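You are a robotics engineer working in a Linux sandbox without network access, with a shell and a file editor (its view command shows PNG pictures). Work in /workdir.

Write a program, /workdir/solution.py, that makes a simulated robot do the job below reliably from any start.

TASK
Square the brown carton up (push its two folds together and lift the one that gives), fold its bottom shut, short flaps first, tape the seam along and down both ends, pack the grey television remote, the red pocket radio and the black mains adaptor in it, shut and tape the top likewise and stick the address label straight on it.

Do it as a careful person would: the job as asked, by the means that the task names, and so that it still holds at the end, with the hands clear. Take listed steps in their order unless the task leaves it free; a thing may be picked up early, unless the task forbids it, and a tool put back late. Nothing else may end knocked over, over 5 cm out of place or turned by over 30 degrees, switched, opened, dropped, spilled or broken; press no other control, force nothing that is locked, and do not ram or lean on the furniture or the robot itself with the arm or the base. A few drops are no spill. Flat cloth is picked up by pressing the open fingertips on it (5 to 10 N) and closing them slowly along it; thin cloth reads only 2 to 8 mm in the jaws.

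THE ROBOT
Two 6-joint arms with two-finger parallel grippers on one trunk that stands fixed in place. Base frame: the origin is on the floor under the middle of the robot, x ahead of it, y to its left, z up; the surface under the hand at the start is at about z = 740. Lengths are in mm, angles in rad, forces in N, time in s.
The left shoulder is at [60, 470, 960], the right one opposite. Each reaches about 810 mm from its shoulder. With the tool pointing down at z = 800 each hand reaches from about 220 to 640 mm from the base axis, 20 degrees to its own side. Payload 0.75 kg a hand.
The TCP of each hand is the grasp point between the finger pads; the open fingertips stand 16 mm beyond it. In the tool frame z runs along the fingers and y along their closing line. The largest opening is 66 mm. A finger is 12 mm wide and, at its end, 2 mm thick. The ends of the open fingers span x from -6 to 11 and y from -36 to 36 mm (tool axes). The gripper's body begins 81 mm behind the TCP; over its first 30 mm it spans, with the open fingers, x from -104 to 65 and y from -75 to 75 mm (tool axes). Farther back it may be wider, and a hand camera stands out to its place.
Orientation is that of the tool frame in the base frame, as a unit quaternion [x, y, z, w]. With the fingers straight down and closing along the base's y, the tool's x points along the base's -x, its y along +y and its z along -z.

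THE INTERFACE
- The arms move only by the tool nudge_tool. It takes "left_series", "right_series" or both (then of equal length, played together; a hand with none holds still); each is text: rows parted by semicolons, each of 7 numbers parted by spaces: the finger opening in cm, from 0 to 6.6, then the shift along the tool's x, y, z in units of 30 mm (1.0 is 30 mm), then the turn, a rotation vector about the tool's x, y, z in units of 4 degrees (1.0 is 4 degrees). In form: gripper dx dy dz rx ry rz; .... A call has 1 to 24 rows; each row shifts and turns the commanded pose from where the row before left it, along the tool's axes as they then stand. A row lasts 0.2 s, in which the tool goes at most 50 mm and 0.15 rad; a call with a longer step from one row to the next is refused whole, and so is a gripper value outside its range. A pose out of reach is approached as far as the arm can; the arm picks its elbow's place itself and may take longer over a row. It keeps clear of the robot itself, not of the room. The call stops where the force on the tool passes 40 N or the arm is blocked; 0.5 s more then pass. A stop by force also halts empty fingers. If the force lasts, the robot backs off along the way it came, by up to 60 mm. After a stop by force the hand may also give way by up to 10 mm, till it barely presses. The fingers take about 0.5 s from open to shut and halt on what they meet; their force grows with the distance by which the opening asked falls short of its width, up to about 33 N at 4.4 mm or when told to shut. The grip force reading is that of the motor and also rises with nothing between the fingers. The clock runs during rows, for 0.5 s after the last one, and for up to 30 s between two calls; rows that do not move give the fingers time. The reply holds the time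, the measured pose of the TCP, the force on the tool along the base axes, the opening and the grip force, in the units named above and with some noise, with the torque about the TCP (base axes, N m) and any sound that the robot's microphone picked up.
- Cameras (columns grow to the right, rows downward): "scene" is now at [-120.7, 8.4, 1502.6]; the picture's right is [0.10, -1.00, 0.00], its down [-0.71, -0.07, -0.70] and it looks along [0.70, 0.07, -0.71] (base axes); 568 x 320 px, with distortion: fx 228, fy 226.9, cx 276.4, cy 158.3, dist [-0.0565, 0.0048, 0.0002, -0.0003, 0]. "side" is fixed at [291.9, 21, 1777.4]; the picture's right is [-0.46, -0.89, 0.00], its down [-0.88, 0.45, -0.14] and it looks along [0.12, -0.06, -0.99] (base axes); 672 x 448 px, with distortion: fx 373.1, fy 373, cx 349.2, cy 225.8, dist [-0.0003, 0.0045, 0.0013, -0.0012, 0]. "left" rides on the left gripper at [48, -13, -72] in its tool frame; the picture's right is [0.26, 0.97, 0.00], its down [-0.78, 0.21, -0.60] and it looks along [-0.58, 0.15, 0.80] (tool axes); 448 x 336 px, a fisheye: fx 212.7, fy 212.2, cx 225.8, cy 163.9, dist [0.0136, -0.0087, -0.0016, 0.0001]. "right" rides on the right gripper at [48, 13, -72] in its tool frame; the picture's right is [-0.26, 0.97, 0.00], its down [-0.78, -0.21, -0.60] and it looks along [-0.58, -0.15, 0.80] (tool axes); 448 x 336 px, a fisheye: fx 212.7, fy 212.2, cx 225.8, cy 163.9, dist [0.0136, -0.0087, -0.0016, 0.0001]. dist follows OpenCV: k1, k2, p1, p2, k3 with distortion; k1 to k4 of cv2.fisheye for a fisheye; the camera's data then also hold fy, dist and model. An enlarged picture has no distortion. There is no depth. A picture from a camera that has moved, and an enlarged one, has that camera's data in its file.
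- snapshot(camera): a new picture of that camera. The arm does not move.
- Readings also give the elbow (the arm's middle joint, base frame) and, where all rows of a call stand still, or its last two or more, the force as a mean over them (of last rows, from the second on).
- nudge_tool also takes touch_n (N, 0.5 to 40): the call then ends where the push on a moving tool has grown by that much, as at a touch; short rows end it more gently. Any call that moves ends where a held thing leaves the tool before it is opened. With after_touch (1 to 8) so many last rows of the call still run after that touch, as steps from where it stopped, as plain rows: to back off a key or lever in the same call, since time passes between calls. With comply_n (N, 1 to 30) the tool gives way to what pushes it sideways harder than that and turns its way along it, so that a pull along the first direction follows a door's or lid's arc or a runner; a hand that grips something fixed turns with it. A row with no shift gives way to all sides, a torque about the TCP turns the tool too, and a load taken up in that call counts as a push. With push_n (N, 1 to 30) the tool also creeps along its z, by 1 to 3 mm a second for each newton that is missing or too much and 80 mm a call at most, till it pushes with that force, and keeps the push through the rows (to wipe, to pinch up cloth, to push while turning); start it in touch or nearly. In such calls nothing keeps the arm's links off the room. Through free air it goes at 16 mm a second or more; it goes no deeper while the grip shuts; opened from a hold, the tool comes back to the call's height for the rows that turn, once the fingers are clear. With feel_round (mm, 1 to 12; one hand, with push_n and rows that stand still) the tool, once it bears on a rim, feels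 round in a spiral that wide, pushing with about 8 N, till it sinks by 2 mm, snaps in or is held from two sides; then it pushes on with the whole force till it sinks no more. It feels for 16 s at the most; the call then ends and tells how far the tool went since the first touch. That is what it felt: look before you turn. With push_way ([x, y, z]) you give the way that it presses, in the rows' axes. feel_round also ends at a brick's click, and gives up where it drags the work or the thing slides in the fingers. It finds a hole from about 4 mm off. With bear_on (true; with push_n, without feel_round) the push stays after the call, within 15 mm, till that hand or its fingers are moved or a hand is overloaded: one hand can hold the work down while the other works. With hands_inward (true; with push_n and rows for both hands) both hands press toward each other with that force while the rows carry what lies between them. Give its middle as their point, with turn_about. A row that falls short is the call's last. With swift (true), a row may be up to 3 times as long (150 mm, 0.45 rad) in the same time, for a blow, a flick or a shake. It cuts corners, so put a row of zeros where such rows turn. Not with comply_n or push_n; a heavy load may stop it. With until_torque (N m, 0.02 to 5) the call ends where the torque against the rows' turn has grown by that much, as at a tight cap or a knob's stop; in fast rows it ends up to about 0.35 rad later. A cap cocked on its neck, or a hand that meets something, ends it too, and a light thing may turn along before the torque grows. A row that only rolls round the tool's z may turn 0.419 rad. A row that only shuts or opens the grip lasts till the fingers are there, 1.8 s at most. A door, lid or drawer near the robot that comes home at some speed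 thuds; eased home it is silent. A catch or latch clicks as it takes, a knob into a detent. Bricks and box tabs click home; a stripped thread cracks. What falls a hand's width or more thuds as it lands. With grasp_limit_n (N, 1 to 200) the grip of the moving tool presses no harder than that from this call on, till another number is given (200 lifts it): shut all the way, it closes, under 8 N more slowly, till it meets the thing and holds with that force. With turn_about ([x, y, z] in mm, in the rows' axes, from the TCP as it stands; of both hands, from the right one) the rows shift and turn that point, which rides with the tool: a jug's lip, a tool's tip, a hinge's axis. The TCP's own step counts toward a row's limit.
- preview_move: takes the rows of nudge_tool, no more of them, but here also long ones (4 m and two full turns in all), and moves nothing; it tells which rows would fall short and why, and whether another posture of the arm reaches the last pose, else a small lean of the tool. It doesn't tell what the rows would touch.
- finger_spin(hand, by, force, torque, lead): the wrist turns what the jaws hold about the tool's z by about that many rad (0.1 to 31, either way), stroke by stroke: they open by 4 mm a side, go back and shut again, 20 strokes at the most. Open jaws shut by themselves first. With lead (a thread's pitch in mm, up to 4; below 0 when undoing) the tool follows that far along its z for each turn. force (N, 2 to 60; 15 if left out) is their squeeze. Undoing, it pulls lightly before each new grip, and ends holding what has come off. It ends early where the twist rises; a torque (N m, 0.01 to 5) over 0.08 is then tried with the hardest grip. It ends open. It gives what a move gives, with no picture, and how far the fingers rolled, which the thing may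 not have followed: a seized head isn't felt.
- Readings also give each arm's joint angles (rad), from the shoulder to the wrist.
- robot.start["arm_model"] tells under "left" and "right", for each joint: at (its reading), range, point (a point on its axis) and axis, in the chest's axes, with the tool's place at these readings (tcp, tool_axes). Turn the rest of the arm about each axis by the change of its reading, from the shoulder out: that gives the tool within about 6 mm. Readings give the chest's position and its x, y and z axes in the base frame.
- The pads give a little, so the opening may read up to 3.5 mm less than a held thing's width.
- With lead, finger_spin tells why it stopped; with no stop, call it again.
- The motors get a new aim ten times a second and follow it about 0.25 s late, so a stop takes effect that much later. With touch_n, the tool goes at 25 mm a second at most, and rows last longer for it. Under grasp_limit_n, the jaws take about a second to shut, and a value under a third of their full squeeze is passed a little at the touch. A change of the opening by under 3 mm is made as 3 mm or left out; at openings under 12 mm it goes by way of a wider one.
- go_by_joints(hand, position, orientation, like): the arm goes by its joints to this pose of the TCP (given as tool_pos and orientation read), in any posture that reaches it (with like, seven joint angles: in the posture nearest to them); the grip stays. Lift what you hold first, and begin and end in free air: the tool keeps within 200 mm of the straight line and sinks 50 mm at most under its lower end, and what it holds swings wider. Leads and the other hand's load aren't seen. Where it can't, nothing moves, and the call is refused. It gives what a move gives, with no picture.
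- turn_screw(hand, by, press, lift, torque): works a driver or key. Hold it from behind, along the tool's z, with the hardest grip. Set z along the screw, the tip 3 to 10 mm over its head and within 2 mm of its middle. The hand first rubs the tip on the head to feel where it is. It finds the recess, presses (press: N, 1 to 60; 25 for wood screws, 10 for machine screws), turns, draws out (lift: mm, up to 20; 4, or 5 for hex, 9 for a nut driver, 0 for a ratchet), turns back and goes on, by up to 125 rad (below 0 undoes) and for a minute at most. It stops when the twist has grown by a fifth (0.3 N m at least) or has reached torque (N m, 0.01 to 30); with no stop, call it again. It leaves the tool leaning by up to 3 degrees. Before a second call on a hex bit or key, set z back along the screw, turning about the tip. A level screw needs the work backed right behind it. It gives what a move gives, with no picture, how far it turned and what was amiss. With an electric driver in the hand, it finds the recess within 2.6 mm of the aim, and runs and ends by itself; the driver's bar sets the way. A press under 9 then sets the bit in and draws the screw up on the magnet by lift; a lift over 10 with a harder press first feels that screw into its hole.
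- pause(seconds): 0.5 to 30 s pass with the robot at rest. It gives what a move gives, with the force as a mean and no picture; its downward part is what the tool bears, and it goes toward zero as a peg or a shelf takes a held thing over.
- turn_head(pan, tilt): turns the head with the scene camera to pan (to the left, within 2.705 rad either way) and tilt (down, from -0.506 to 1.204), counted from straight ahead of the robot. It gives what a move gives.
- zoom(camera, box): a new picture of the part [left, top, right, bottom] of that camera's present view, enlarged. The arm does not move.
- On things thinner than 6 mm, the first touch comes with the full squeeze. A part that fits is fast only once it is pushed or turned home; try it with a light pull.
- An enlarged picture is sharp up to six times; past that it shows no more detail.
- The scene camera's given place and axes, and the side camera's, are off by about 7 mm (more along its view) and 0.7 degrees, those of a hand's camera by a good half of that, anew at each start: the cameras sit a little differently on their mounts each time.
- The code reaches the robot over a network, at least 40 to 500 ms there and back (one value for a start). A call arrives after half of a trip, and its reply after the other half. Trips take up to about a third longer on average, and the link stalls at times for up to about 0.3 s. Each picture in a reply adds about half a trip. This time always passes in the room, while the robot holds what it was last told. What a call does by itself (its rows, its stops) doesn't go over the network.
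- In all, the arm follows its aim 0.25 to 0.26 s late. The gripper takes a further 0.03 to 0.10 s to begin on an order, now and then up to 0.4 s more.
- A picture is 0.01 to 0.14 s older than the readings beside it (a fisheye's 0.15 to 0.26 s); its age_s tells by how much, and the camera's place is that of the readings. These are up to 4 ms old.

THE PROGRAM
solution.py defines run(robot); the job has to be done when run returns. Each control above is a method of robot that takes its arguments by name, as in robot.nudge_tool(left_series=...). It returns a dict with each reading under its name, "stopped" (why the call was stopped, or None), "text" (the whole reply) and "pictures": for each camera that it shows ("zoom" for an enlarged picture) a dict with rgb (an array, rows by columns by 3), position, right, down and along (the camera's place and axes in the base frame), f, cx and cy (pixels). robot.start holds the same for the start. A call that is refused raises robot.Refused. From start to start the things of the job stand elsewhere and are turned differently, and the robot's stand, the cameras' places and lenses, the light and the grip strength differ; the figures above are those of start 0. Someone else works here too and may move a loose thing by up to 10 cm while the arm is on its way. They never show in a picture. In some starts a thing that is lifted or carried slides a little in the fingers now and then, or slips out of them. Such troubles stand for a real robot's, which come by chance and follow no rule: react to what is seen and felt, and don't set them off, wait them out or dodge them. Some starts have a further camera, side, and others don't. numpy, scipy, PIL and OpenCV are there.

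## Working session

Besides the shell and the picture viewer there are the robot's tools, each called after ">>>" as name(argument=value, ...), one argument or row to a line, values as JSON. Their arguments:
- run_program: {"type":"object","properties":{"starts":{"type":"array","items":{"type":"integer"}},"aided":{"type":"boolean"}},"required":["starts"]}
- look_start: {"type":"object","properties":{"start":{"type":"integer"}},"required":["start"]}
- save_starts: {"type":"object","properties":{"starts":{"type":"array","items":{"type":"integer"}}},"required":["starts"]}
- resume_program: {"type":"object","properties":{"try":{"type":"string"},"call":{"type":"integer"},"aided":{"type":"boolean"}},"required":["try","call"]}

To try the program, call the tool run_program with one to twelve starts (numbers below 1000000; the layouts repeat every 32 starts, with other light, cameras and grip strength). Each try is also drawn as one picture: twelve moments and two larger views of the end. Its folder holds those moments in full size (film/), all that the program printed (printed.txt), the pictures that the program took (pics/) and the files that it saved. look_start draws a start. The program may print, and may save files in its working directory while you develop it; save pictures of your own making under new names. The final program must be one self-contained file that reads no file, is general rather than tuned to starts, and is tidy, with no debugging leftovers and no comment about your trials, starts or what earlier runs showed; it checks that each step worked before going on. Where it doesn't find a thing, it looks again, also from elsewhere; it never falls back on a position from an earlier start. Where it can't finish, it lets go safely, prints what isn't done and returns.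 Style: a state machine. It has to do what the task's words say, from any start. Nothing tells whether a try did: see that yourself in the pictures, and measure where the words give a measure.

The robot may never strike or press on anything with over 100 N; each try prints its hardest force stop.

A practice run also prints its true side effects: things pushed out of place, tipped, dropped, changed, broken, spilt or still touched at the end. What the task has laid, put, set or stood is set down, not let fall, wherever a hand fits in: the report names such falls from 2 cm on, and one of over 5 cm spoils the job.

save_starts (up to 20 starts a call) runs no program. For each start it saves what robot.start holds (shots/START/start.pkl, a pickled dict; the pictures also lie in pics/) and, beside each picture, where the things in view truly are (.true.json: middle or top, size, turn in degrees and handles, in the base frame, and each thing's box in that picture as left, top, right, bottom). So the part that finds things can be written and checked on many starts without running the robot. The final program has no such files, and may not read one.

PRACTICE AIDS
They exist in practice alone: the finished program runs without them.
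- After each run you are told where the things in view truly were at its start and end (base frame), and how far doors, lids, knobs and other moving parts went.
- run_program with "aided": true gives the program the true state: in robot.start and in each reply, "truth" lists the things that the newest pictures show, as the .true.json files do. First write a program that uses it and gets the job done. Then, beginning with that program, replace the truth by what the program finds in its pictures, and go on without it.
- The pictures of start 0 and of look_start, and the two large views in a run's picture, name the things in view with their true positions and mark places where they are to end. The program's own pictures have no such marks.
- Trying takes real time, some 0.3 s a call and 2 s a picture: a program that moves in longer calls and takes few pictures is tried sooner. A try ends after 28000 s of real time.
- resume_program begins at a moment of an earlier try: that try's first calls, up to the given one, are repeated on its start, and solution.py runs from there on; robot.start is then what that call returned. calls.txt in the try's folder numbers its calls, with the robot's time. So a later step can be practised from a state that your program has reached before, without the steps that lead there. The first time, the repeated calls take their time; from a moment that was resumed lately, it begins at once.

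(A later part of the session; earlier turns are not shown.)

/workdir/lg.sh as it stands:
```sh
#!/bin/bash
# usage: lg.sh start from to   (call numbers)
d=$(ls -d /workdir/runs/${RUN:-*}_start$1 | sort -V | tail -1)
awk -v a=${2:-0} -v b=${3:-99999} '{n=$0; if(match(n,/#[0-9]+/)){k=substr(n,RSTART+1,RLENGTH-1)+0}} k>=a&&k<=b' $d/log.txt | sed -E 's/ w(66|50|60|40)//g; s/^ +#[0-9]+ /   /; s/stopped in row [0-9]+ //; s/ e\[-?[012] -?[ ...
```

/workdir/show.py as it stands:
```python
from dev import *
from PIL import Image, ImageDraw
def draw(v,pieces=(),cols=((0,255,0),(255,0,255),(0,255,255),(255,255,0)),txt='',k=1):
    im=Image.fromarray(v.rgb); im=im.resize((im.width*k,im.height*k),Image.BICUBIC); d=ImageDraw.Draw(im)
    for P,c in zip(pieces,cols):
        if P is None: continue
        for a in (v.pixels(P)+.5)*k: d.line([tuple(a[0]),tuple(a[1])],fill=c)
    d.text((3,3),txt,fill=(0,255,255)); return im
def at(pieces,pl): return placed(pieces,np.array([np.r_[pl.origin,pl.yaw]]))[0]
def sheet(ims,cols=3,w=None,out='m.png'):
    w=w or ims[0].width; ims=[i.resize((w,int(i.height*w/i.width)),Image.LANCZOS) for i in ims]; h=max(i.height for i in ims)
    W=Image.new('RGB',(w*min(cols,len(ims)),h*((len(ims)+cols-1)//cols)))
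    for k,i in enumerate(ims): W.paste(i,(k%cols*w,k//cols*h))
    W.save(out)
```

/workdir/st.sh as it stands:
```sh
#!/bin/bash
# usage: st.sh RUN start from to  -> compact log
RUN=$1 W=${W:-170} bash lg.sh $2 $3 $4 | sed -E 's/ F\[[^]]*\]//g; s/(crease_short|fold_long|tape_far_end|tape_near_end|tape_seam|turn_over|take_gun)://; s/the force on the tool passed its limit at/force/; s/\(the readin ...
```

```bash
cd /workdir && W=190 ./st.sh 080 99 425 478 | grep -v 'find_box:237'; echo; W=190 ./st.sh 080 106 188 222 | grep -v 'find_box:237'
```

```text
#425 341 |L[422 -79 890] |R[386 -264 893] || in[401 -177 748] y-9 sq90 ft-4 lt87 rt87
#426 341 |L[420 -98 889] e[3 2 1] |R[390 -245 891] e[1 -0 3] || in[401 -177 748] y-9 sq90 bt17 ft16 lt87 rt87
#427 341 |L[417 -116 880] e[3 2 0] |R[394 -227 881] || in[401 -178 748] y-9 sq90 bt36 ft36 lt87 rt87
#428 341 |L[415 -132 868] e[3 0 2] w59 |R[396 -213 868] || in[401 -178 748] y-9 sq90 bt54 ft59 lt88 rt88
#429 341 |L[413 -142 854] e[3 -0 5] w59 |R[397 -202 851] || in[401 -178 748] y-9 sq90 bt76 ft78
#430 342 |L[413 -144 850] e[3 -2 3] w59 |R[396 -197 838] e[-0 2 3] || in[401 -178 748] y-9 sq90 ft83
#431 343 |L[328 -168 845] e[-3 1 -3] || in[401 -178 748] y-9 sq90 ft88
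#432 344 |L[325 -171 843] e[-5 -2 2] || in[401 -178 748] y-9 sq90
#433 345 |L[326 -172 842]
#434 347 |R[388 -239 893] || in[401 -177 748] y-9 sq90
#435 348 |R[331 -541 1056] e[2 -3 1]
== take_gun call 435 t 845
   see shut carton (2) [404 -181] y-9 s0.49 err[-2 0] -0.5
   see gun (1) [503 -514] y12 s0.89 err[2 3] 0.2 old
#442 369 |R[413 -559 839]
#443 370 |R[411 -558 809] e[-3 -0 0]
#444 371 |R[411 -558 807] e[-3 -0 -1]
   see gun (1) [503 -511] y12 s0.77 err[2 5] -0.4
#446 375 |R[411 -556 778] e[-3 -2 -0]
#447 376 |R[416 -554 752] e[3 1 3]
#448 377 gun[-5 -10 -0] a-3 b-0 T0.02 d0 |R[418 -553 749] e[4 2 1] w22
#449 380 gun[-2 1 -10] a-1 b2 T0.16 d0 |R[490 -420 958] e[-1 1 -9] w22
#450 381 gun[-1 1 -13] a-1 b3 T0.11 d0 |R[492 -424 1178] e[1 -2 -10] w22
== tape call 450 t 874
#451 tape:394 gun[154 1 72] a-1 b2 T0.01 d0 |R[149 -5 70] e[-2 -1 -11] w22
   >> roller [3. 6. 0.] 0.91
#453 tape:394 gun[154 -2 71] a-1 b1 T0.05 d0 |R[150 -3 70] e[0 1 -11] w22
   >> roller [4. 1. 0.] 0.89
#455 413 gun[147 1 -45] a0 b2 T0.06 d0 |R[142 -5 -42] e[-3 -1 -8] w22
#456 414 gun[142 6 -52] a0 b2 T0.07 d0 |R[136 -0 -50] e[1 0 -3] w22
#457 415 gun[129 6 -57] a-0 b2 T0.07 d0 |R[125 -0 -57] e[1 1 -10] w22
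#458 415 gun[125 5 -58] a-0 b2 T0.03 d0 |R[120 -2 -57] e[2 -1 -9] w22
#459 415 gun[124 5 -57] a-0 b3 T-0.22 d0 |R[120 -2 -56] e[3 -2 -8] w22
#460 418 gun[125 4 -57] a0 b2 T-0.27 d0 |R[125 -2 -56] e[3 -2 -8] w22
   heard: rip
#461 418 gun[124 4 -55] a-3 b2 T-0.80 d5 |R[134 -1 -56] e[4 -2 -6] w22
#462 418 gun[125 6 -54] a-4 b2 T-0.89 d8 |R[137 -1 -56] e[5 -2 -5] w22
#463 418 gun[123 5 -54] a-4 b2 T-0.97 d10 |R[137 -2 -56] e[5 -3 -6] w22
   heard: snap, rip
#464 418 gun[123 4 -42] a-4 b2 T-0.89 d10 |R[137 -2 -43] e[5 -3 -4] w22
#465 418 gun[125 7 -43] a-4 b3 T-1.03 d12 |R[138 -2 -43] e[5 -3 -5] w23
#466 418 gun[126 5 -32] a-4 b2 T-1.01 d12 |R[138 -2 -32] e[6 -4 -6] w23
   heard: rip
#467 418 gun[123 6 -19] a-5 b3 T-0.92 d12 |R[137 -3 -20] e[5 -5 -5] w23
#468 418 gun[125 7 -20] a-4 b3 T-1.03 d13 |R[139 -4 -20] e[6 -5 -5] w23
#469 420 gun[124 5 19] a2 b2 T0.02 d0 |R[119 0 25] e[4 1 -7] w22
   >> roller [12.  8.  0.] 0.84
#471 426 gun[110 -2 20] a2 b0 T0.03 d0 |R[104 -1 27] w22
   heard: rip
#472 427 gun[115 -3 3] a1 b-0 T-0.16 d0 |R[112 -1 10] e[5 -4 7] w22
#473 427 gun[117 -4 3] a1 b-1 T0.05 d0 |R[112 1 10] e[6 -4 15] w22
#474 427 gun[121 -3 -0] a1 b-1 T-0.59 d0 |R[118 3 5] e[7 -5 21] w22
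   heard: rip
#475 427 gun[123 -8 -28] a2 b-1 T-0.66 d0 |R[116 -3 -21] e[6 -5 2] w22
   >> tape: the roller is not on the lid
#476 set_down:64 gun[123 -8 -28] a2 b-1 T-0.66 d0 |R[116 -3 -22] e[5 -5 1] w22
#477 rise:80 |L[324 -172 904] e[-2 -1 -8] || in[397 -173 748] y-10 sq90
#478 return_gun:461 |L[328 397 1054] e[-1 -4 -0] || in[396 -173 748] y-10 sq90

   heard: rip
#188 418 gun[128 6 -38] a-5 b0 T-1.06 d23 |R[139 -2 -44] e[5 -3 -5] w27 || in[387 -164 902] y-8 sq92 ft2
#189 418 gun[129 5 -29] a-3 b0 T-1.01 d23 |R[136 -3 -33] e[4 -4 -7] w28
   heard: rip
#190 418 gun[130 5 -18] a-3 b0 T-0.97 d23 |R[136 -3 -22] e[4 -4 -7] w28 || in[386 -164 902] y-8 sq92 ft2
#191 420 gun[122 9 22] a1 b0 T0.06 d0 |R[114 0 25] e[1 1 -8] w22 || in[387 -164 901] y-8 sq92 ft2
   >> roller [5. 8. 0.] 0.71
#193 426 gun[106 -0 24] a1 b-2 T-0.08 d0 |R[100 -1 27] w22
   heard: rip
#194 427 gun[101 2 12] a0 b-2 T0.41 d0 |R[99 1 15] e[-0 -1 9] w22 || in[388 -164 901] y-8 sq92 ft2
#195 427 gun[101 2 12] a0 b-2 T0.42 d0 |R[99 2 14] e[0 -1 9] w22
   heard: rip
#196 429 gun[45 3 13] a-3 b-2 T0.44 d0 |R[51 2 10] e[1 0 5] w22
   heard: rip
#197 430 gun[25 5 13] a-2 b-1 T0.40 d0 |R[31 2 11] e[-1 -0 7] w22
#198 432 |L[324 -163 961] || in[388 -163 901] y-8 sq92 bt-2 ft2
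#199 433 |L[431 -110 932] e[2 0 7] w20 || in[388 -163 901] y-8 sq92 ft2
#200 434 |L[428 -111 915] w20 || in[388 -164 901] y-8 sq92 ft2
#201 435 |L[428 -111 914] w20 || in[388 -163 901] y-8 sq92 ft3
   heard: rip, rip
#202 436 gun[-5 10 12] a0 b-1 T-0.15 d0 |R[-9 8 15] e[1 -2 12] w22 || in[388 -162 901] y-8 sq92 ft3
   heard: rip
#203 437 gun[-41 11 11] a0 b-1 T-0.37 d0 |R[-49 11 12] e[-0 -1 7] w22
   heard: rip
#204 438 gun[-85 11 12] a1 b-1 T-0.46 d0 |R[-96 11 12] e[0 -1 7] w22
   heard: rip
#205 439 gun[-130 5 -14] a0 b-1 T0.41 d0 |R[-138 5 -11] w22
#206 443 gun[-125 5 -13] a-0 b-2 T0.50 d0 |R[-132 8 -8] w22
#207 445 gun[-125 10 -21] a-4 b-0 T0.52 d0 |R[-124 8 -9] e[-3 -0 -1] w23
#208 445 gun[-124 10 -22] a-2 b-1 T0.75 d-5 |R[-127 9 -12] w24
#209 445 gun[-124 11 -23] a-2 b-1 T0.84 d-10 |R[-128 10 -12] e[-3 1 -1] w25
#210 445 gun[-127 12 -26] a-2 b-0 T1.02 d-13 |R[-130 9 -15] e[-3 1 -2] w26
#211 445 gun[-126 14 -37] a-2 b0 T0.89 d-13 |R[-129 10 -26] e[-4 0 0] w26
#212 445 gun[-126 14 -38] a-1 b0 T1.11 d-15 |R[-132 9 -30] e[-4 -0 -0] w26
#213 445 gun[-126 16 -52] a-2 b1 T1.00 d-15 |R[-131 10 -43] e[-4 1 0] w27
#214 445 gun[-125 16 -66] a-1 b0 T0.96 d-15 |R[-131 11 -58] e[-5 0 0] w27
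#215 448 gun[-126 14 -69] a-2 b0 T0.69 d-15 |R[-128 9 -59] e[-3 1 -3] w27
   heard: snap
#216 448 gun[-132 17 -66] a-2 b1 T0.79 d-15 |R[-133 11 -56] e[-9 1 -1] w27 || in[389 -162 901] y-8 sq92 ft3
#217 452 gun[-187 12 -80] a-17 b1 T0.15 d0 |R[-136 8 -51] w27
#218 453 gun[-195 7 21] a-17 b0 T0.25 d0 |R[-143 5 51] e[-1 1 -7] w27
== return_gun call 218 t 394
#219 rise:80 |L[432 -110 983] e[3 1 -2] w20 || in[388 -160 901] y-8 sq92
#220 return_gun:461 |L[331 400 1060] e[2 -1 5]
#222 rise:80 gun[-21 -63 -62] a-17 b16 T0.29 d0 |R[153 -132 1156] e[-1 1 -7] w27
```

```bash
cd /workdir && W=200 ./st.sh 080 110 258 400 | grep -v 'find_box:237' | sed -E 's/ sq9[0-9]//; s/ \|\| in\[[^]]*\] y-?[0-9]+( bt-[0-9]+)?( ft-[0-9]+)?$//' | cut -c1-150
```

```text
   see remote (1) [411 173] y-0 s0.79 err[1 3] -0.1
#259 pick:635 |L[412 175 787]
#260 pick:636 |L[410 174 783]
#261 pick:636 |L[413 171 786]
#262 pick:637 |L[410 174 747]
#263 pick:640 |L[410 173 746] w43
#264 pick:652 |L[411 173 781] e[-1 0 -4] w43 || in[361 -179 748] y-10 bt-28 ft-13 rem[407 176 785] y0
#265 shift_item:667 |L[381 12 784] w43 || in[361 -179 748] y-10 ft-13 rem[378 16 789] y1
#266 shift_item:669 |L[379 15 746] w43 || in[361 -179 748] y-10 ft-13 rem[377 18 751] y1
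#267 shift_item:671 |L[379 15 745] || in[361 -179 748] y-10 ft-13 rem[377 18 750] y1
#268 shift_item:672 |L[380 14 875] e[0 -0 -5]
#269 shift_item:673 |L[331 401 1055]
== pack call 269 t 513
   see open carton (1) [362 -183] y-11 s0.60 [-1 1 -15 -25] err[-2 2] -1.0
   see remote (1) [377 14] y0 s0.84 err[-3 2] -0.7
   see radio (1) [337 85] y12 s0.87 err[1 3] -0.6
   see adaptor (1) [576 140] y-4 s0.86 err[-0 -0] -0.7
#274 pick:632 |R[369 -35 946]
#275 pick:633 |R[379 13 860]
#276 pick:634 |R[380 14 859] e[3 0 -1]
   see remote (1) [377 15] y0 s0.76 err[-3 3] -1.0
#278 pick:635 |R[379 17 783]
#279 pick:636 |R[377 13 783]
#280 pick:636 |R[378 14 785]
#281 pick:637 |R[375 14 750] e[-2 -1 3]
#282 pick:640 |R[375 16 750] e[-2 1 3] w43
#283 pick:652 |R[375 17 782] e[-2 2 -3] w44 || in[361 -179 748] y-10 ft-13 rem[373 18 755] y5
   STOP (right hand) left
   >> pack: the arm was (right hand) left
#285 set_down:64 |R[375 15 787] w0 || in[361 -179 748] y-10 ft-13 rem[372 17 750] y4
#286 let_go:58 |L[329 402 1055]
#288 withdraw:71 |R[375 15 788] w14
#289 rise:80 |R[358 -11 1034] e[-0 -1 16] w14
#290 let_go:58 |R[329 -541 1056] e[-0 -3 1]
== pack call 291 t 543
   see open carton (1) [362 -183] y-11 s0.63 [25 2 -14 -26] err[-2 2] -1.0
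   see remote (1) [372 13] y4 s0.85 err[-2 2] -0.4
   see radio (1) [337 85] y12 s0.87 err[1 3] -1.0
   see adaptor (1) [576 140] y-4 s0.86 err[-0 -0] -0.7
#296 pick:632 |R[364 -36 945]
#297 pick:633 |R[372 12 859]
#298 pick:634 |R[373 13 860]
   see remote (1) [373 14] y3 s0.76 err[-2 3] -1.0
#300 pick:635 |R[373 15 786]
#301 pick:637 |R[373 12 746]
#302 pick:640 |R[373 12 746] w43 || in[361 -179 748] y-10 ft-13 rem[372 16 750] y4
#303 pick:652 |R[371 12 778] e[-2 -2 -7] w43 || in[361 -179 748] y-10 ft-13 rem[371 16 783] y4
#304 pick:655 |R[362 -33 939] e[-1 2 -6] w43 || in[361 -179 748] y-10 bt-28 ft-13 rem[362 -30 943] y4
#305 stow:683 |R[364 -161 949] w43 || in[361 -179 748] y-10 bt-28 ft-13 rem[364 -159 953] y-10
#306 stow:685 |R[365 -149 779] e[-4 -1 -3] w43 || in[361 -179 748] y-10 ft-13 rem[365 -147 783] y-10
#307 stow:686 |R[369 -148 759] w43 || in[361 -177 748] y-11 ft-13 rem[369 -146 763] y-10
#308 stow:688 |R[369 -147 759] w56 || in[361 -177 748] y-11 ft-13 rem[370 -145 757] y-9
#309 stow:689 |R[364 -162 943] e[-2 -1 -4] w56
#310 stow:690 |R[364 -162 946]
   >> stowed remote [ 4. 36.  0.] 2 0.76
#312 stow:693 |R[330 -540 1053]
== pack call 312 t 575
   see open carton (1) [361 -180] y-12 s0.63 [23 2 -14 -26] err[-3 2] -0.7
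   see radio (1) [337 85] y13 s0.87 err[1 3] 0.4
   see adaptor (1) [576 140] y-4 s0.86 err[-0 -0] -0.7
#316 pick:632 |L[576 143 879] e[-1 3 -1]
#317 pick:633 |L[576 142 860]
#318 pick:634 |L[575 142 857] e[-1 2 -3]
   see adaptor (1) [575 143] y-4 s0.90 err[-2 3] -0.7
#320 pick:635 |L[574 144 781] e[-1 1 -4]
#321 pick:636 |L[574 142 783]
#322 pick:636 |L[576 142 786]
#323 pick:637 |L[575 144 751] e[0 1 4]
#324 pick:640 |L[575 144 750] e[-1 1 3] w45 || in[361 -177 748] y-11 bt-28 ft-13 ada[574 148 755] y-4
#325 pick:652 |L[571 145 779] e[-3 1 -6] w45 || in[361 -177 748] y-11 bt-28 ft-13 ada[571 148 785] y-4
#326 shift_item:667 |L[385 19 778] e[1 5 -7] w45 || in[361 -177 748] y-11 ft-13 ada[385 23 785] y0
#327 shift_item:669 |L[383 12 754] e[-1 -2 4] w45 || in[361 -177 748] y-11 ft-13 ada[383 16 759] y0
#328 shift_item:671 |L[383 12 754] e[-1 -2 4] || in[361 -177 748] y-11 ft-13 ada[383 16 755] y0
#329 shift_item:672 |L[382 11 876] e[-2 -3 -4]
#330 shift_item:673 |L[328 402 1054]
== pack call 330 t 600
   see open carton (1) [362 -180] y-12 s0.59 [21 2 -13 -29] err[-2 3] -0.5
   see radio (1) [338 85] y13 s0.87 err[2 3] -0.0
   see adaptor (1) [385 13] y-179 s0.90 err[-1 2] 0.7
#334 pick:632 |R[372 -37 944] e[-3 -0 -1]
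#335 pick:633 |R[382 12 859] e[-3 -1 -1]
#336 pick:634 |R[383 12 859]
   see adaptor (1) [385 13] y0 s0.90 err[-1 3] 0.1
#338 pick:635 |R[384 14 785]
#339 pick:636 |R[385 14 784]
#340 pick:637 |R[385 12 748]
#341 pick:640 |R[385 12 748] w45 || in[361 -177 748] y-11 ft-13 ada[383 15 755] y0
#342 pick:652 |R[385 11 777] e[-0 -2 -8] w45 || in[361 -177 748] y-11 ft-13 ada[381 14 784] y0
   STOP (right hand) left
   >> pack: the arm was (right hand) left
#344 set_down:64 |R[382 11 865] e[1 3 2] w0 || in[361 -177 748] y-11 ft-13 ada[370 28 755] y-5
#345 let_go:58 |L[329 401 1059] e[0 0 4]
#347 withdraw:71 |R[383 11 866] e[1 3 2] w14
#348 rise:80 |R[364 -15 1022] e[-1 2 4] w14
#349 let_go:58 |R[326 -537 1051] e[-4 1 -4]
== pack call 350 t 628
   see open carton (1) [361 -181] y-12 s0.61 [23 2 -14 -29] err[-2 2] -0.9
   see radio (1) [338 85] y13 s0.84 err[2 3] -0.0
   see adaptor (1) [374 24] y-5 s0.87 err[1 1] 0.4
#354 pick:632 |L[375 24 880]
#355 pick:633 |L[374 23 860]
#356 pick:634 |L[374 23 858]
   see adaptor (1) [372 25] y-5 s0.90 err[-1 3] -0.3
#358 pick:635 |L[373 25 785]
#359 pick:637 |L[372 24 751] e[0 -1 4]
#360 pick:640 |L[372 24 749] w52
   >> pack: the adaptor is not in the jaws
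#361 withdraw:71 |L[371 24 748] || in[361 -177 748] y-11 ft-13 rad[333 89 754] y14
#362 rise:80 |L[360 41 1018] || in[361 -177 748] y-11 bt-28 ft-13 rad[331 92 754] y16
#363 let_go:58 |L[327 402 1053]
#364 let_go:58 |R[328 -538 1053]
== pack call 364 t 648
   see open carton (1) [362 -181] y-12 s0.60 [22 2 -14 -29] err[-2 2] -1.0
   see radio (1) [335 89] y16 s0.86 err[1 3] -0.3
   see adaptor (1) [373 22] y-7 s0.85 err[0 0] 3.2
#368 pick:632 |R[362 -27 946]
#369 pick:633 |R[373 23 861]
#370 pick:634 |R[373 23 860]
   see adaptor (1) [374 25] y-10 s0.87 err[1 3] 0.3
#372 pick:635 |R[374 26 785]
#373 pick:636 |R[372 26 783]
#374 pick:636 |R[374 23 783]
#375 pick:637 |R[378 25 752] e[4 0 5]
#376 pick:640 |R[377 26 752] e[4 1 5] w45 || in[361 -177 748] y-11 ft-13 ada[370 29 755] y-10
#377 pick:652 |R[374 23 777] e[0 -2 -8] w45 || in[361 -177 748] y-11 ft-13 ada[367 27 781] y-10
   STOP (right hand) left
   >> pack: the arm was (right hand) left
#379 set_down:64 |R[373 23 866] e[2 3 2] w0 || in[361 -177 748] y-11 ft-13 rad[331 93 754] y16 ada[366 42 755] y12
#380 let_go:58 |L[328 401 1059] e[-1 0 4]
#382 withdraw:71 |R[373 23 866] e[1 3 2] w14
#383 rise:80 |R[348 -11 1025] e[-3 3 8] w14
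#384 let_go:58 |R[327 -537 1051] e[-2 1 -4]
== pack call 385 t 677
   see open carton (1) [362 -181] y-12 s0.60 [22 2 -14 -29] err[-2 2] -0.9
   see radio (1) [335 90] y15 s0.83 err[1 3] -1.1
   see adaptor (1) [369 38] y-169 s0.84 err[-0 2] -0.9
   >> pack: there is no room to take the things
#389 let_go:58 |L[328 402 1054]
#390 let_go:58 |R[327 -538 1051] e[-2 0 -4]
== pack call 390 t 681
   see open carton (1) [362 -180] y-12 s0.61 [22 2 -13 -30] err[-2 3] -0.5
   see radio (1) [334 89] y15 s0.83 err[0 2] -1.1
   see adaptor (1) [368 39] y-167 s0.83 err[-0 3] 0.7
   >> pack: there is no room to take the things
#394 let_go:58 |L[328 402 1054]
#395 let_go:58 |R[327 -539 1052]
== pack call 395 t 684
   see open carton (1) [361 -180] y-12 s0.61 [22 2 -14 -30] err[-2 3] -0.8
   see radio (1) [335 90] y15 s0.83 err[1 3] -1.1
   see adaptor (1) [368 38] y191 s0.83 err[-0 2] -1.0
   >> pack: there is no room to take the things
#399 let_go:58 |L[328 401 1055]
#400 let_go:58 |R[328 -539 1053]
   >> Not done: things packed, top shut and taped, label stuck on
too many setbacks
```

```bash
cd /workdir && cat tt.py; python3 tt.py '080*'; cat t10.py
```

```text
import re,sys,glob
src=open(sys.argv[2] if len(sys.argv)>2 else 'src/e_job.py').read()
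for f in sorted(glob.glob('runs/%s/log.txt'%sys.argv[1])):
    txt=open(f).read()
    for m in re.finditer(r'== tape call (\d+).*?(?=\n== |\Z)',txt,re.S):
        rows=[(r[0],)+tuple(map(float,r[1:])) for r in re.findall(r'#\d+ (\w+):\d+ gun\[(\S+) (\S+) (\S+)\] a(\S+) b(\S+) T(\S+) d(\S+) \|R\[(\S+) (\S+) (\S+)\]',m.group(0))]
        if not rows: continue
        far=[r for r in rows if r[0] in('wring','tape_far_end') and r[1]>100 and r[3]<0 and r[7]>0]; near=[r for r in rows if r[1]<-100 and r[7]<0]
        seam=[r for r in rows if r[0]=='tape_seam']; s2=[r for r in rows if r[0]=='tape_far_end' and r[3]>15]
        lat=lambda r:'%d'%r[2]; g=lambda R,i:R[i] if R else (0,)*11
        cov=re.search(r'covered (\S+) (\S+) (\S+)',txt[m.end():]); 
        lid=[r for r in seam if r[3]<16 and r[1]>-125]
        print(f[14:16],m.group(1),'s',lat(rows[0]),lat(rows[1]),'far',lat(g(far,0)),lat(g(far,-1)),'z%d:%d t%d'%(g(far,0)[3],g(far,-1)[3],g(far,-1)[7]),'s2',lat(g(s2,-1)),'lid',' '.join('%d:%d(%d)'%(r[1],r[2],r[9]) for r in lid[1:2]+lid[-4::1]),'b%d'%g(lid,-1)[5],'near',lat(g(near,0)),lat(g(near,-1)),'z%d:%d t%d'%(g(near,0)[3],g(near,-1)[3],g(near,-1)[7]),' '.join(c[:3] for c in cov.groups()) if cov else '')
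10 168 s 2 -5 far -4 3 z-43:-10 t18 s2 1 lid 102:-2(2) 33:-5(3) -9:-4(8) -44:-4(11) -93:-3(10) b-5 near -5 0 z-7:-51 t-13 0.8 1.0 1.0
10 472 s 12 1 far 1 1 z-42:-11 t17 s2 8 lid 99:8(0) 30:8(1) -9:11(9) -45:9(10) -91:9(12) b0 near 6 12 z-11:-46 t-21 1.0 1.0 1.0
10 155 s 7 -4 far -2 3 z-46:-13 t17 s2 2 lid 99:-2(2) 29:-1(4) -8:1(10) -45:0(11) -93:-1(12) b-3 near -4 -2 z-8:-56 t-11 0.9 1.0 1.0
10 483 s 12 -4 far 2 3 z-46:-15 t18 s2 6 lid 97:1(2) 28:-2(3) -9:0(9) -47:-1(11) -92:-2(12) b-4 near -6 -7 z-6:-50 t-13 1.0 1.0 1.0
10 157 s 1 -2 far 1 1 z-55:-19 t15 s2 1 lid 49:-11(-1) 25:-13(1) -11:-13(6) -48:-12(9) -94:-12(9) b-5 near -15 -11 z-15:-58 t-13 1.0 1.0 1.0
10 441 s 5 0 far 5 6 z-55:-21 t14 s2 6 lid 52:0(1) -8:-1(9) -46:3(11) -42:3(13) -85:1(12) b-2 near -14 -10 z-14:-50 t-10 1.0 1.0 1.0
10 172 s 22 1 far 7 5 z-50:-18 t23 s2 9 lid 101:2(2) 25:5(2) -5:10(8) -41:11(11) -85:11(11) b-1 near 10 17 z-22:-66 t-15 1.0 0.2 1.0
10 268 s 22 -1 far 2 2 z-44:-13 t23 s2 4 lid 101:6(2) 26:9(3) -10:10(8) -42:10(12) -90:12(12) b-1 near 4 11 z-15:-60 t-20 1.0 1.0 1.0
10 614 s 15 -9 far -8 -8 z-45:-12 t20 s2 -7 lid 95:-8(1) 23:-1(3) -13:2(8) -49:3(10) -93:6(10) b-3 near 5 11 z-12:-52 t-18 1.0 1.0 1.0
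11 157 s 11 -5 far 1 2 z-50:-16 t11 s2 4 lid 98:0(2) 28:-1(4) -14:-5(7) -48:-5(11) -95:-4(10) b-4 near -8 -9 z-10:-55 t-7 1.0 1.0 1.0
11 159 s 11 0 far 4 4 z-54:-21 t18 s2 3 lid 97:3(2) 29:-3(3) -11:-8(10) -47:-7(12) -93:-9(11) b-5 near -9 -3 z-14:-60 t-13 1.0 1.0 1.0
11 468 s 5 2 far 2 4 z-53:-19 t16 s2 5 lid 98:-1(1) 29:-8(2) -10:-9(9) -42:-11(9) -92:-10(10) b-5 near -10 -4 z-11:-58 t-13 1.0 1.0 1.0
11 215 s 8 -5 far -1 4 z-49:-15 t16 s2 9 lid 102:-4(1) 31:-1(2) -8:1(8) -42:3(11) -87:2(10) b-3 near 2 1 z-12:-60 t-10 1.0 1.0 1.0
11 512 s -3 -16 far -10 -4 z-46:-15 t16 s2 -1 lid 98:-11(2) 29:-9(3) -9:-6(7) -45:-5(9) -92:-5(8) b-5 near -2 -1 z-11:-51 t-14 1.0 1.0 1.0
11 161 s -2 -3 far 1 -1 z-52:-17 t11 s2 -3 lid 103:-3(2) 18:-10(4) -9:-9(11) -41:-5(12) -88:-4(12) b-5 near -6 -6 z-9:-55 t-9 1.0 1.0 1.0
11 453 s 6 1 far 4 4 z-52:-19 t9 s2 5 lid 115:1(1) 114:-3(3) 112:-2(4) 111:-6(2) -47:19(8) b14 near -17 -15 z-4:-10 t-25 0.4 0.0 1.0
11 563 s -1 -4 far 0 0 z0:0 t0 s2 0 lid  b0 near 0 0 z0:0 t0 0.4 0.0 1.0
11 627 s -1 -6 far 0 0 z0:0 t0 s2 0 lid  b0 near 0 0 z0:0 t0 0.3 0.0 1.0
11 158 s 5 3 far 5 5 z-58:-28 t9 s2 0 lid 105:-5(0) 18:-16(2) -15:-15(12) -36:-13(12) -82:-14(12) b-7 near -19 -19 z-15:-59 t-10 1.0 1.0 1.0
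11 419 s 0 0 far 2 5 z-53:-19 t13 s2 1 lid 106:-3(0) 33:-5(3) -3:-5(10) -43:-3(13) -89:-2(13) b-4 near -9 -11 z-12:-51 t-10 1.0 1.0 1.0
96 166 s 7 -7 far -7 -2 z-41:-8 t13 s2 1 lid 103:-5(1) 34:-4(2) -10:1(8) -45:3(12) -91:4(11) b-2 near -2 -1 z-11:-54 t-7 1.0 1.0 1.0
96 457 s -13 -23 far -20 -16 z-39:-9 t13 s2 -15 lid 102:-19(0) -14:-7(7) -50:-2(10) -51:-3(11) -95:-2(9) b-3 near -3 -7 z2:16 t-10 1.0 0.7 0.7
98 156 s 5 -2 far 2 5 z-46:-13 t15 s2 2 lid 100:-2(1) 36:-4(1) -9:-9(8) -44:-9(9) -91:-11(8) b-5 near -11 -12 z-9:-54 t-10 1.0 1.0 1.0
98 449 s 3 -7 far -5 0 z-46:-13 t13 s2 6 lid 98:-7(-1) 43:-5(0) -7:-3(9) -48:-2(8) -90:-3(8) b-4 near 0 -1 z-12:-56 t-15 0.0 0.0 1.0
98 572 s 112 111 far 113 107 z-41:-1 t25 s2 55 lid 172:75(0) 172:75(-1) 172:75(0) 173:74(0) 172:75(-1) b0 near 0 0 z0:0 t0 0.0 0.0 1.0
98 677 s -159 -149 far 0 0 z0:0 t0 s2 0 lid  b0 near 0 0 z0:0 t0 
99 159 s -2 -3 far 4 1 z-54:-20 t14 s2 4 lid 110:3(1) 18:-11(4) -12:-7(13) -39:-5(16) -85:-6(13) b-5 near -12 -12 z-12:-55 t-10 1.0 1.0 1.0
99 450 s 1 -2 far 4 7 z-55:-20 t13 s2 5 lid 117:-4(1) 115:-3(-1) 117:-4(1) 121:-3(3) 123:-8(-3) b-1 near 0 0 z0:0 t0 0.0 0.0 1.0
99 529 s 9 -6 far -3 -4 z-55:-24 t10 s2 -3 lid 97:-4(2) 26:-7(1) -15:-9(7) -48:-12(10) -96:-14(9) b-5 near -12 -15 z-16:-52 t-7 1.0 1.0 1.0
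from show import *
import sys
def shape(rim):
    lid = [rectangle(222, 156, CARD, piece=40)]
    return Shape(*[wall(rim - TABLE) - HALF_LONG * X for wall in (near_wall, right_wall)],*lid)
for d in data(sys.argv[1]):
    if not d['place']: continue
    c,T=true_place(d['truth'],'box'); rim=835.5 if d['upright'] else 907.5; T=Place(at_height(T.origin+d['gauge'],rim),T.yaw)
    vs=d['views'][:2]
    for b in 1.5,:
        Views.edges=lambda s,p,blur:np.mean([v.edges(p,max(blur,b)) for v in s.views],0)
        F=sorted(shape(rim).fits(Views(*vs),Place(T.at(8,-9),T.yaw+3),40,12),key=lambda p:-p.score)
        print(d['file'][9:11],d['file'][17:20],b,' | '.join('%s %.1f %.2f'%(f0(T.local(p.origin)[:2]),p.yaw-T.yaw,p.score) for p in F))
```

```bash
cd /workdir && f(){ W=200 ./st.sh 080 $1 $2 $3 | grep -v 'find_box:237' | sed -E 's/ sq9[0-9]//; s/ \|\| in\[[^]]*\] y-?[0-9]+( bt-[0-9]+)?( ft-[0-9]+)?$//' | cut -c1-150; echo; }; f 102 330 346; f 106 374 402; f 96 452 505
```

```text
#330 shift_item:672 |L[354 21 874] e[1 1 -6]
#331 shift_item:673 |L[330 401 1051] e[1 -1 -3]
== pack call 331 t 576
   see open carton (1) [401 -186] y-9 s0.69 [0 0 -12 -29] err[-4 -1] 0.4
   see radio (1) [380 -391] y0 s0.84 err[1 -2] 0.0
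   see adaptor (1) [360 19] y9 s0.91 err[-1 -1] 0.4
#335 pick:632 |R[353 -31 944]
#336 pick:633 |R[359 16 859] e[-1 -3 -1]
#337 pick:634 |R[359 17 859]
   see adaptor (1) [360 19] y9 s0.87 err[-0 -1] -0.2
#339 pick:635 |R[358 16 783] e[-2 -3 -2] || in[406 -187 748] y-9 ft-13 ada[377 -56 755] y8
#340 pick:636 |R[361 20 785]
#341 pick:637 |R[359 19 748]
#342 pick:640 |R[358 17 743] e[-2 -1 -4] w0
   >> pack: the adaptor is not in the jaws
#343 let_go:58 |L[327 402 1051] e[-2 1 -4]
#344 withdraw:71 |R[358 17 743] e[-2 -1 -4] w14
#345 rise:80 |R[343 -7 1018] e[-2 -0 -6] w14
#346 let_go:58 |R[332 -539 1054] e[3 -0 -0]
== pack call 346 t 599

#374 pick:633 |R[387 9 860]
#375 pick:634 |R[387 11 860]
   see radio (1) [384 -12] y-0 s0.82 err[3 1] -0.2
#377 pick:635 |R[384 -12 778] e[0 0 -7]
#378 pick:636 |R[384 -12 785]
#379 pick:637 |R[385 -11 754] e[1 1 7]
#380 pick:640 |R[386 -11 754] e[2 1 7] w56 || in[403 -190 748] y-8 ft-14 rad[382 -11 754] y0
   STOP (right hand) left
   >> pack: the arm was (right hand) left
#382 set_down:64 |R[387 11 785] w0 || in[403 -190 748] y-8 ft-14 rad[381 -12 754] y5
#383 let_go:58 |L[328 401 1056]
#385 withdraw:71 |R[387 11 787] w14
#386 rise:80 |R[364 -23 1024] e[-1 -1 6] w14
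#387 let_go:58 |R[328 -539 1057]
== pack call 388 t 698
   see open carton (1) [399 -188] y-8 s0.64 [-1 -4 -13 -28] err[-4 1] -0.3
   see remote (1) [454 78] y4 s0.84 err[-2 -1] -0.1
   see radio (1) [382 -11] y5 s0.86 err[1 1] 0.1
   see adaptor (1) [600 52] y7 s0.87 err[-1 -1] 0.8
#393 pick:632 |R[377 -46 946]
#394 pick:633 |R[384 3 861]
#395 pick:634 |R[385 4 860]
   see radio (1) [383 -10] y5 s0.80 err[2 1] 0.1
#397 pick:635 |R[382 -12 779] e[-1 -1 -6] || in[403 -190 748] y-8 ft-14 rad[437 -13 754] y5
#398 pick:636 |R[383 -10 785] || in[403 -190 748] y-8 ft-14 rad[473 -14 754] y5
#399 pick:637 |R[385 -10 753] e[2 0 6]
#400 pick:640 |R[385 -11 751] e[2 -1 4] w0
   >> pack: the radio is not in the jaws
#401 let_go:58 |L[329 402 1052] e[0 0 -3]
#402 withdraw:71 |R[385 -11 750] e[1 -1 3] w14

   see gun (1) [449 -444] y10 s0.82 err[11 -3] 0.2
#453 375 |R[360 -485 778]
#454 376 |R[361 -486 749]
#455 377 gun[-17 6 -0] a1 b0 T-0.07 d0 |R[362 -486 748] e[3 -1 -0] w22
#456 380 gun[-13 -7 -12] a1 b2 T0.23 d0 |R[440 -428 965] e[-0 1 -3] w22
#457 381 gun[-11 -9 -13] a1 b1 T0.13 d0 |R[443 -431 1181] e[2 -2 -7] w22
== tape call 457 t 838
#458 tape:394 gun[149 -13 85] a1 b2 T0.06 d0 |R[151 -2 74] e[-0 1 -6] w22
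   >> roller [ 9. 10.  0.] 0.84
#460 tape:394 gun[148 -23 80] a0 b-1 T0.02 d0 |R[151 -2 69] e[1 1 -12] w22
   >> roller [9. 1. 0.] 0.82
#462 413 gun[144 -26 -27] a1 b-2 T0.08 d0 |R[145 -3 -39] e[0 0 -4] w22
#463 414 gun[138 -21 -38] a1 b-1 T0.13 d0 |R[138 -1 -49] w22
#464 415 gun[124 -20 -42] a0 b-1 T0.14 d0 |R[126 -0 -53] e[-0 -0 -6] w22
#465 415 gun[123 -21 -42] a1 b-2 T-0.06 d0 |R[123 -0 -54] e[2 -1 -6] w22
#466 415 gun[124 -19 -41] a1 b-1 T-0.28 d0 |R[123 -1 -53] e[3 -2 -4] w22
#467 418 gun[121 -17 -37] a0 b-1 T-0.07 d0 |R[124 1 -49] w22
#468 418 gun[121 -20 -39] a-3 b-2 T-0.79 d5 |R[134 1 -53] e[2 -1 -3] w22
#469 418 gun[122 -20 -39] a-3 b-1 T-0.86 d8 |R[136 -0 -54] e[3 -2 -3] w22
#470 418 gun[122 -18 -40] a-3 b-1 T-0.94 d10 |R[137 -1 -53] e[3 -3 -3] w23
#471 418 gun[123 -15 -40] a-4 b-0 T-0.95 d12 |R[139 -1 -53] e[4 -3 -2] w23
#472 418 gun[123 -16 -30] a-3 b-0 T-0.91 d12 |R[138 -2 -42] e[4 -3 -4] w23
#473 418 gun[123 -18 -30] a-4 b-1 T-1.03 d13 |R[139 -1 -43] e[4 -3 -3] w24
#474 418 gun[122 -18 -19] a-3 b-1 T-0.97 d13 |R[137 -2 -32] e[3 -4 -6] w24
#475 418 gun[124 -16 -9] a-3 b0 T-1.03 d13 |R[137 -2 -20] e[3 -4 -4] w24
#476 420 gun[116 -15 31] a1 b-1 T0.01 d0 |R[117 1 25] e[-0 2 -7] w22
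   >> roller [4. 4. 0.] 0.75
#478 426 gun[102 -21 31] a1 b-2 T0.02 d0 |R[102 -0 26] w22
#479 427 gun[103 -20 10] a1 b-1 T0.17 d0 |R[103 -2 3] w22
#480 427 gun[102 -19 9] a1 b-2 T0.42 d0 |R[103 -0 2] e[1 -2 6] w22
   heard: rip
#481 429 gun[53 -14 10] a0 b-2 T0.47 d0 |R[57 1 2] e[3 -2 6] w22
   heard: rip
#482 430 gun[32 -13 10] a-0 b-2 T0.41 d0 |R[37 1 2] e[2 -2 6] w22
#483 432 |L[264 -188 887]
#484 433 |L[380 -154 860] e[2 -0 7] w20
#485 434 |L[379 -154 840] w20
#486 435 |L[380 -153 841] w20
   heard: rip, rip
#487 436 gun[-14 -7 9] a0 b-2 T-0.11 d0 |R[-8 7 4] e[1 -2 7] w22
   heard: rip, rip
#488 437 gun[-50 -2 9] a1 b-2 T-0.18 d0 |R[-46 10 3] e[3 -1 4] w22
#489 437 gun[-51 -3 8] a0 b-3 T-0.36 d0 |R[-46 11 3] e[1 -0 5] w22
   heard: rip
#490 438 gun[-95 -2 9] a1 b-3 T-0.29 d0 |R[-92 9 2] e[2 -1 5] w22
#491 439 gun[-136 -1 -4] a1 b-2 T0.42 d0 |R[-134 6 -9] e[3 -0 -1] w22
#492 443 gun[-134 0 -5] a1 b-2 T0.32 d0 |R[-133 8 -10] w22
   heard: rip
#493 445 gun[-130 -2 -7] a0 b-3 T0.42 d0 |R[-126 9 -11] e[-4 1 -2] w22
#494 445 gun[-123 -3 2] a4 b-4 T0.68 d-5 |R[-128 10 -12] e[-4 1 -1] w22
#495 445 gun[-109 -7 16] a9 b-4 T0.38 d-10 |R[-123 9 -10] w22
#496 445 gun[-99 -10 31] a14 b-5 T0.40 d-15 |R[-122 7 -11] e[-0 1 -3] w22
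#497 445 gun[-92 -16 46] a18 b-6 T0.37 d-20 |R[-122 7 -10] w22
   heard: snap
#498 445 gun[-88 -17 61] a23 b-6 T0.38 d-25 |R[-123 8 -10] w22
#499 445 gun[-87 -16 49] a23 b-6 T0.41 d-25 |R[-121 10 -21] w22
#500 445 gun[-86 -15 38] a23 b-6 T0.38 d-25 |R[-121 11 -33] e[1 2 5] w22
#501 445 gun[-86 -15 37] a23 b-6 T0.39 d-25 |R[-122 11 -34] e[0 2 21] w22
#502 448 gun[-76 -19 33] a23 b-7 T0.19 d-25 |R[-121 10 -32] e[-0 2 21] w22
#503 448 gun[-67 -19 22] a23 b-6 T0.24 d-25 |R[-120 7 -35] e[-1 1 18] w22
#504 448 gun[-60 -21 17] a23 b-7 T0.24 d-25 |R[-119 8 -34] e[1 1 19] w22
#505 448 gun[-54 -21 9] a23 b-7 T0.19 d-25 |R[-117 8 -33] e[1 1 20] w22
```

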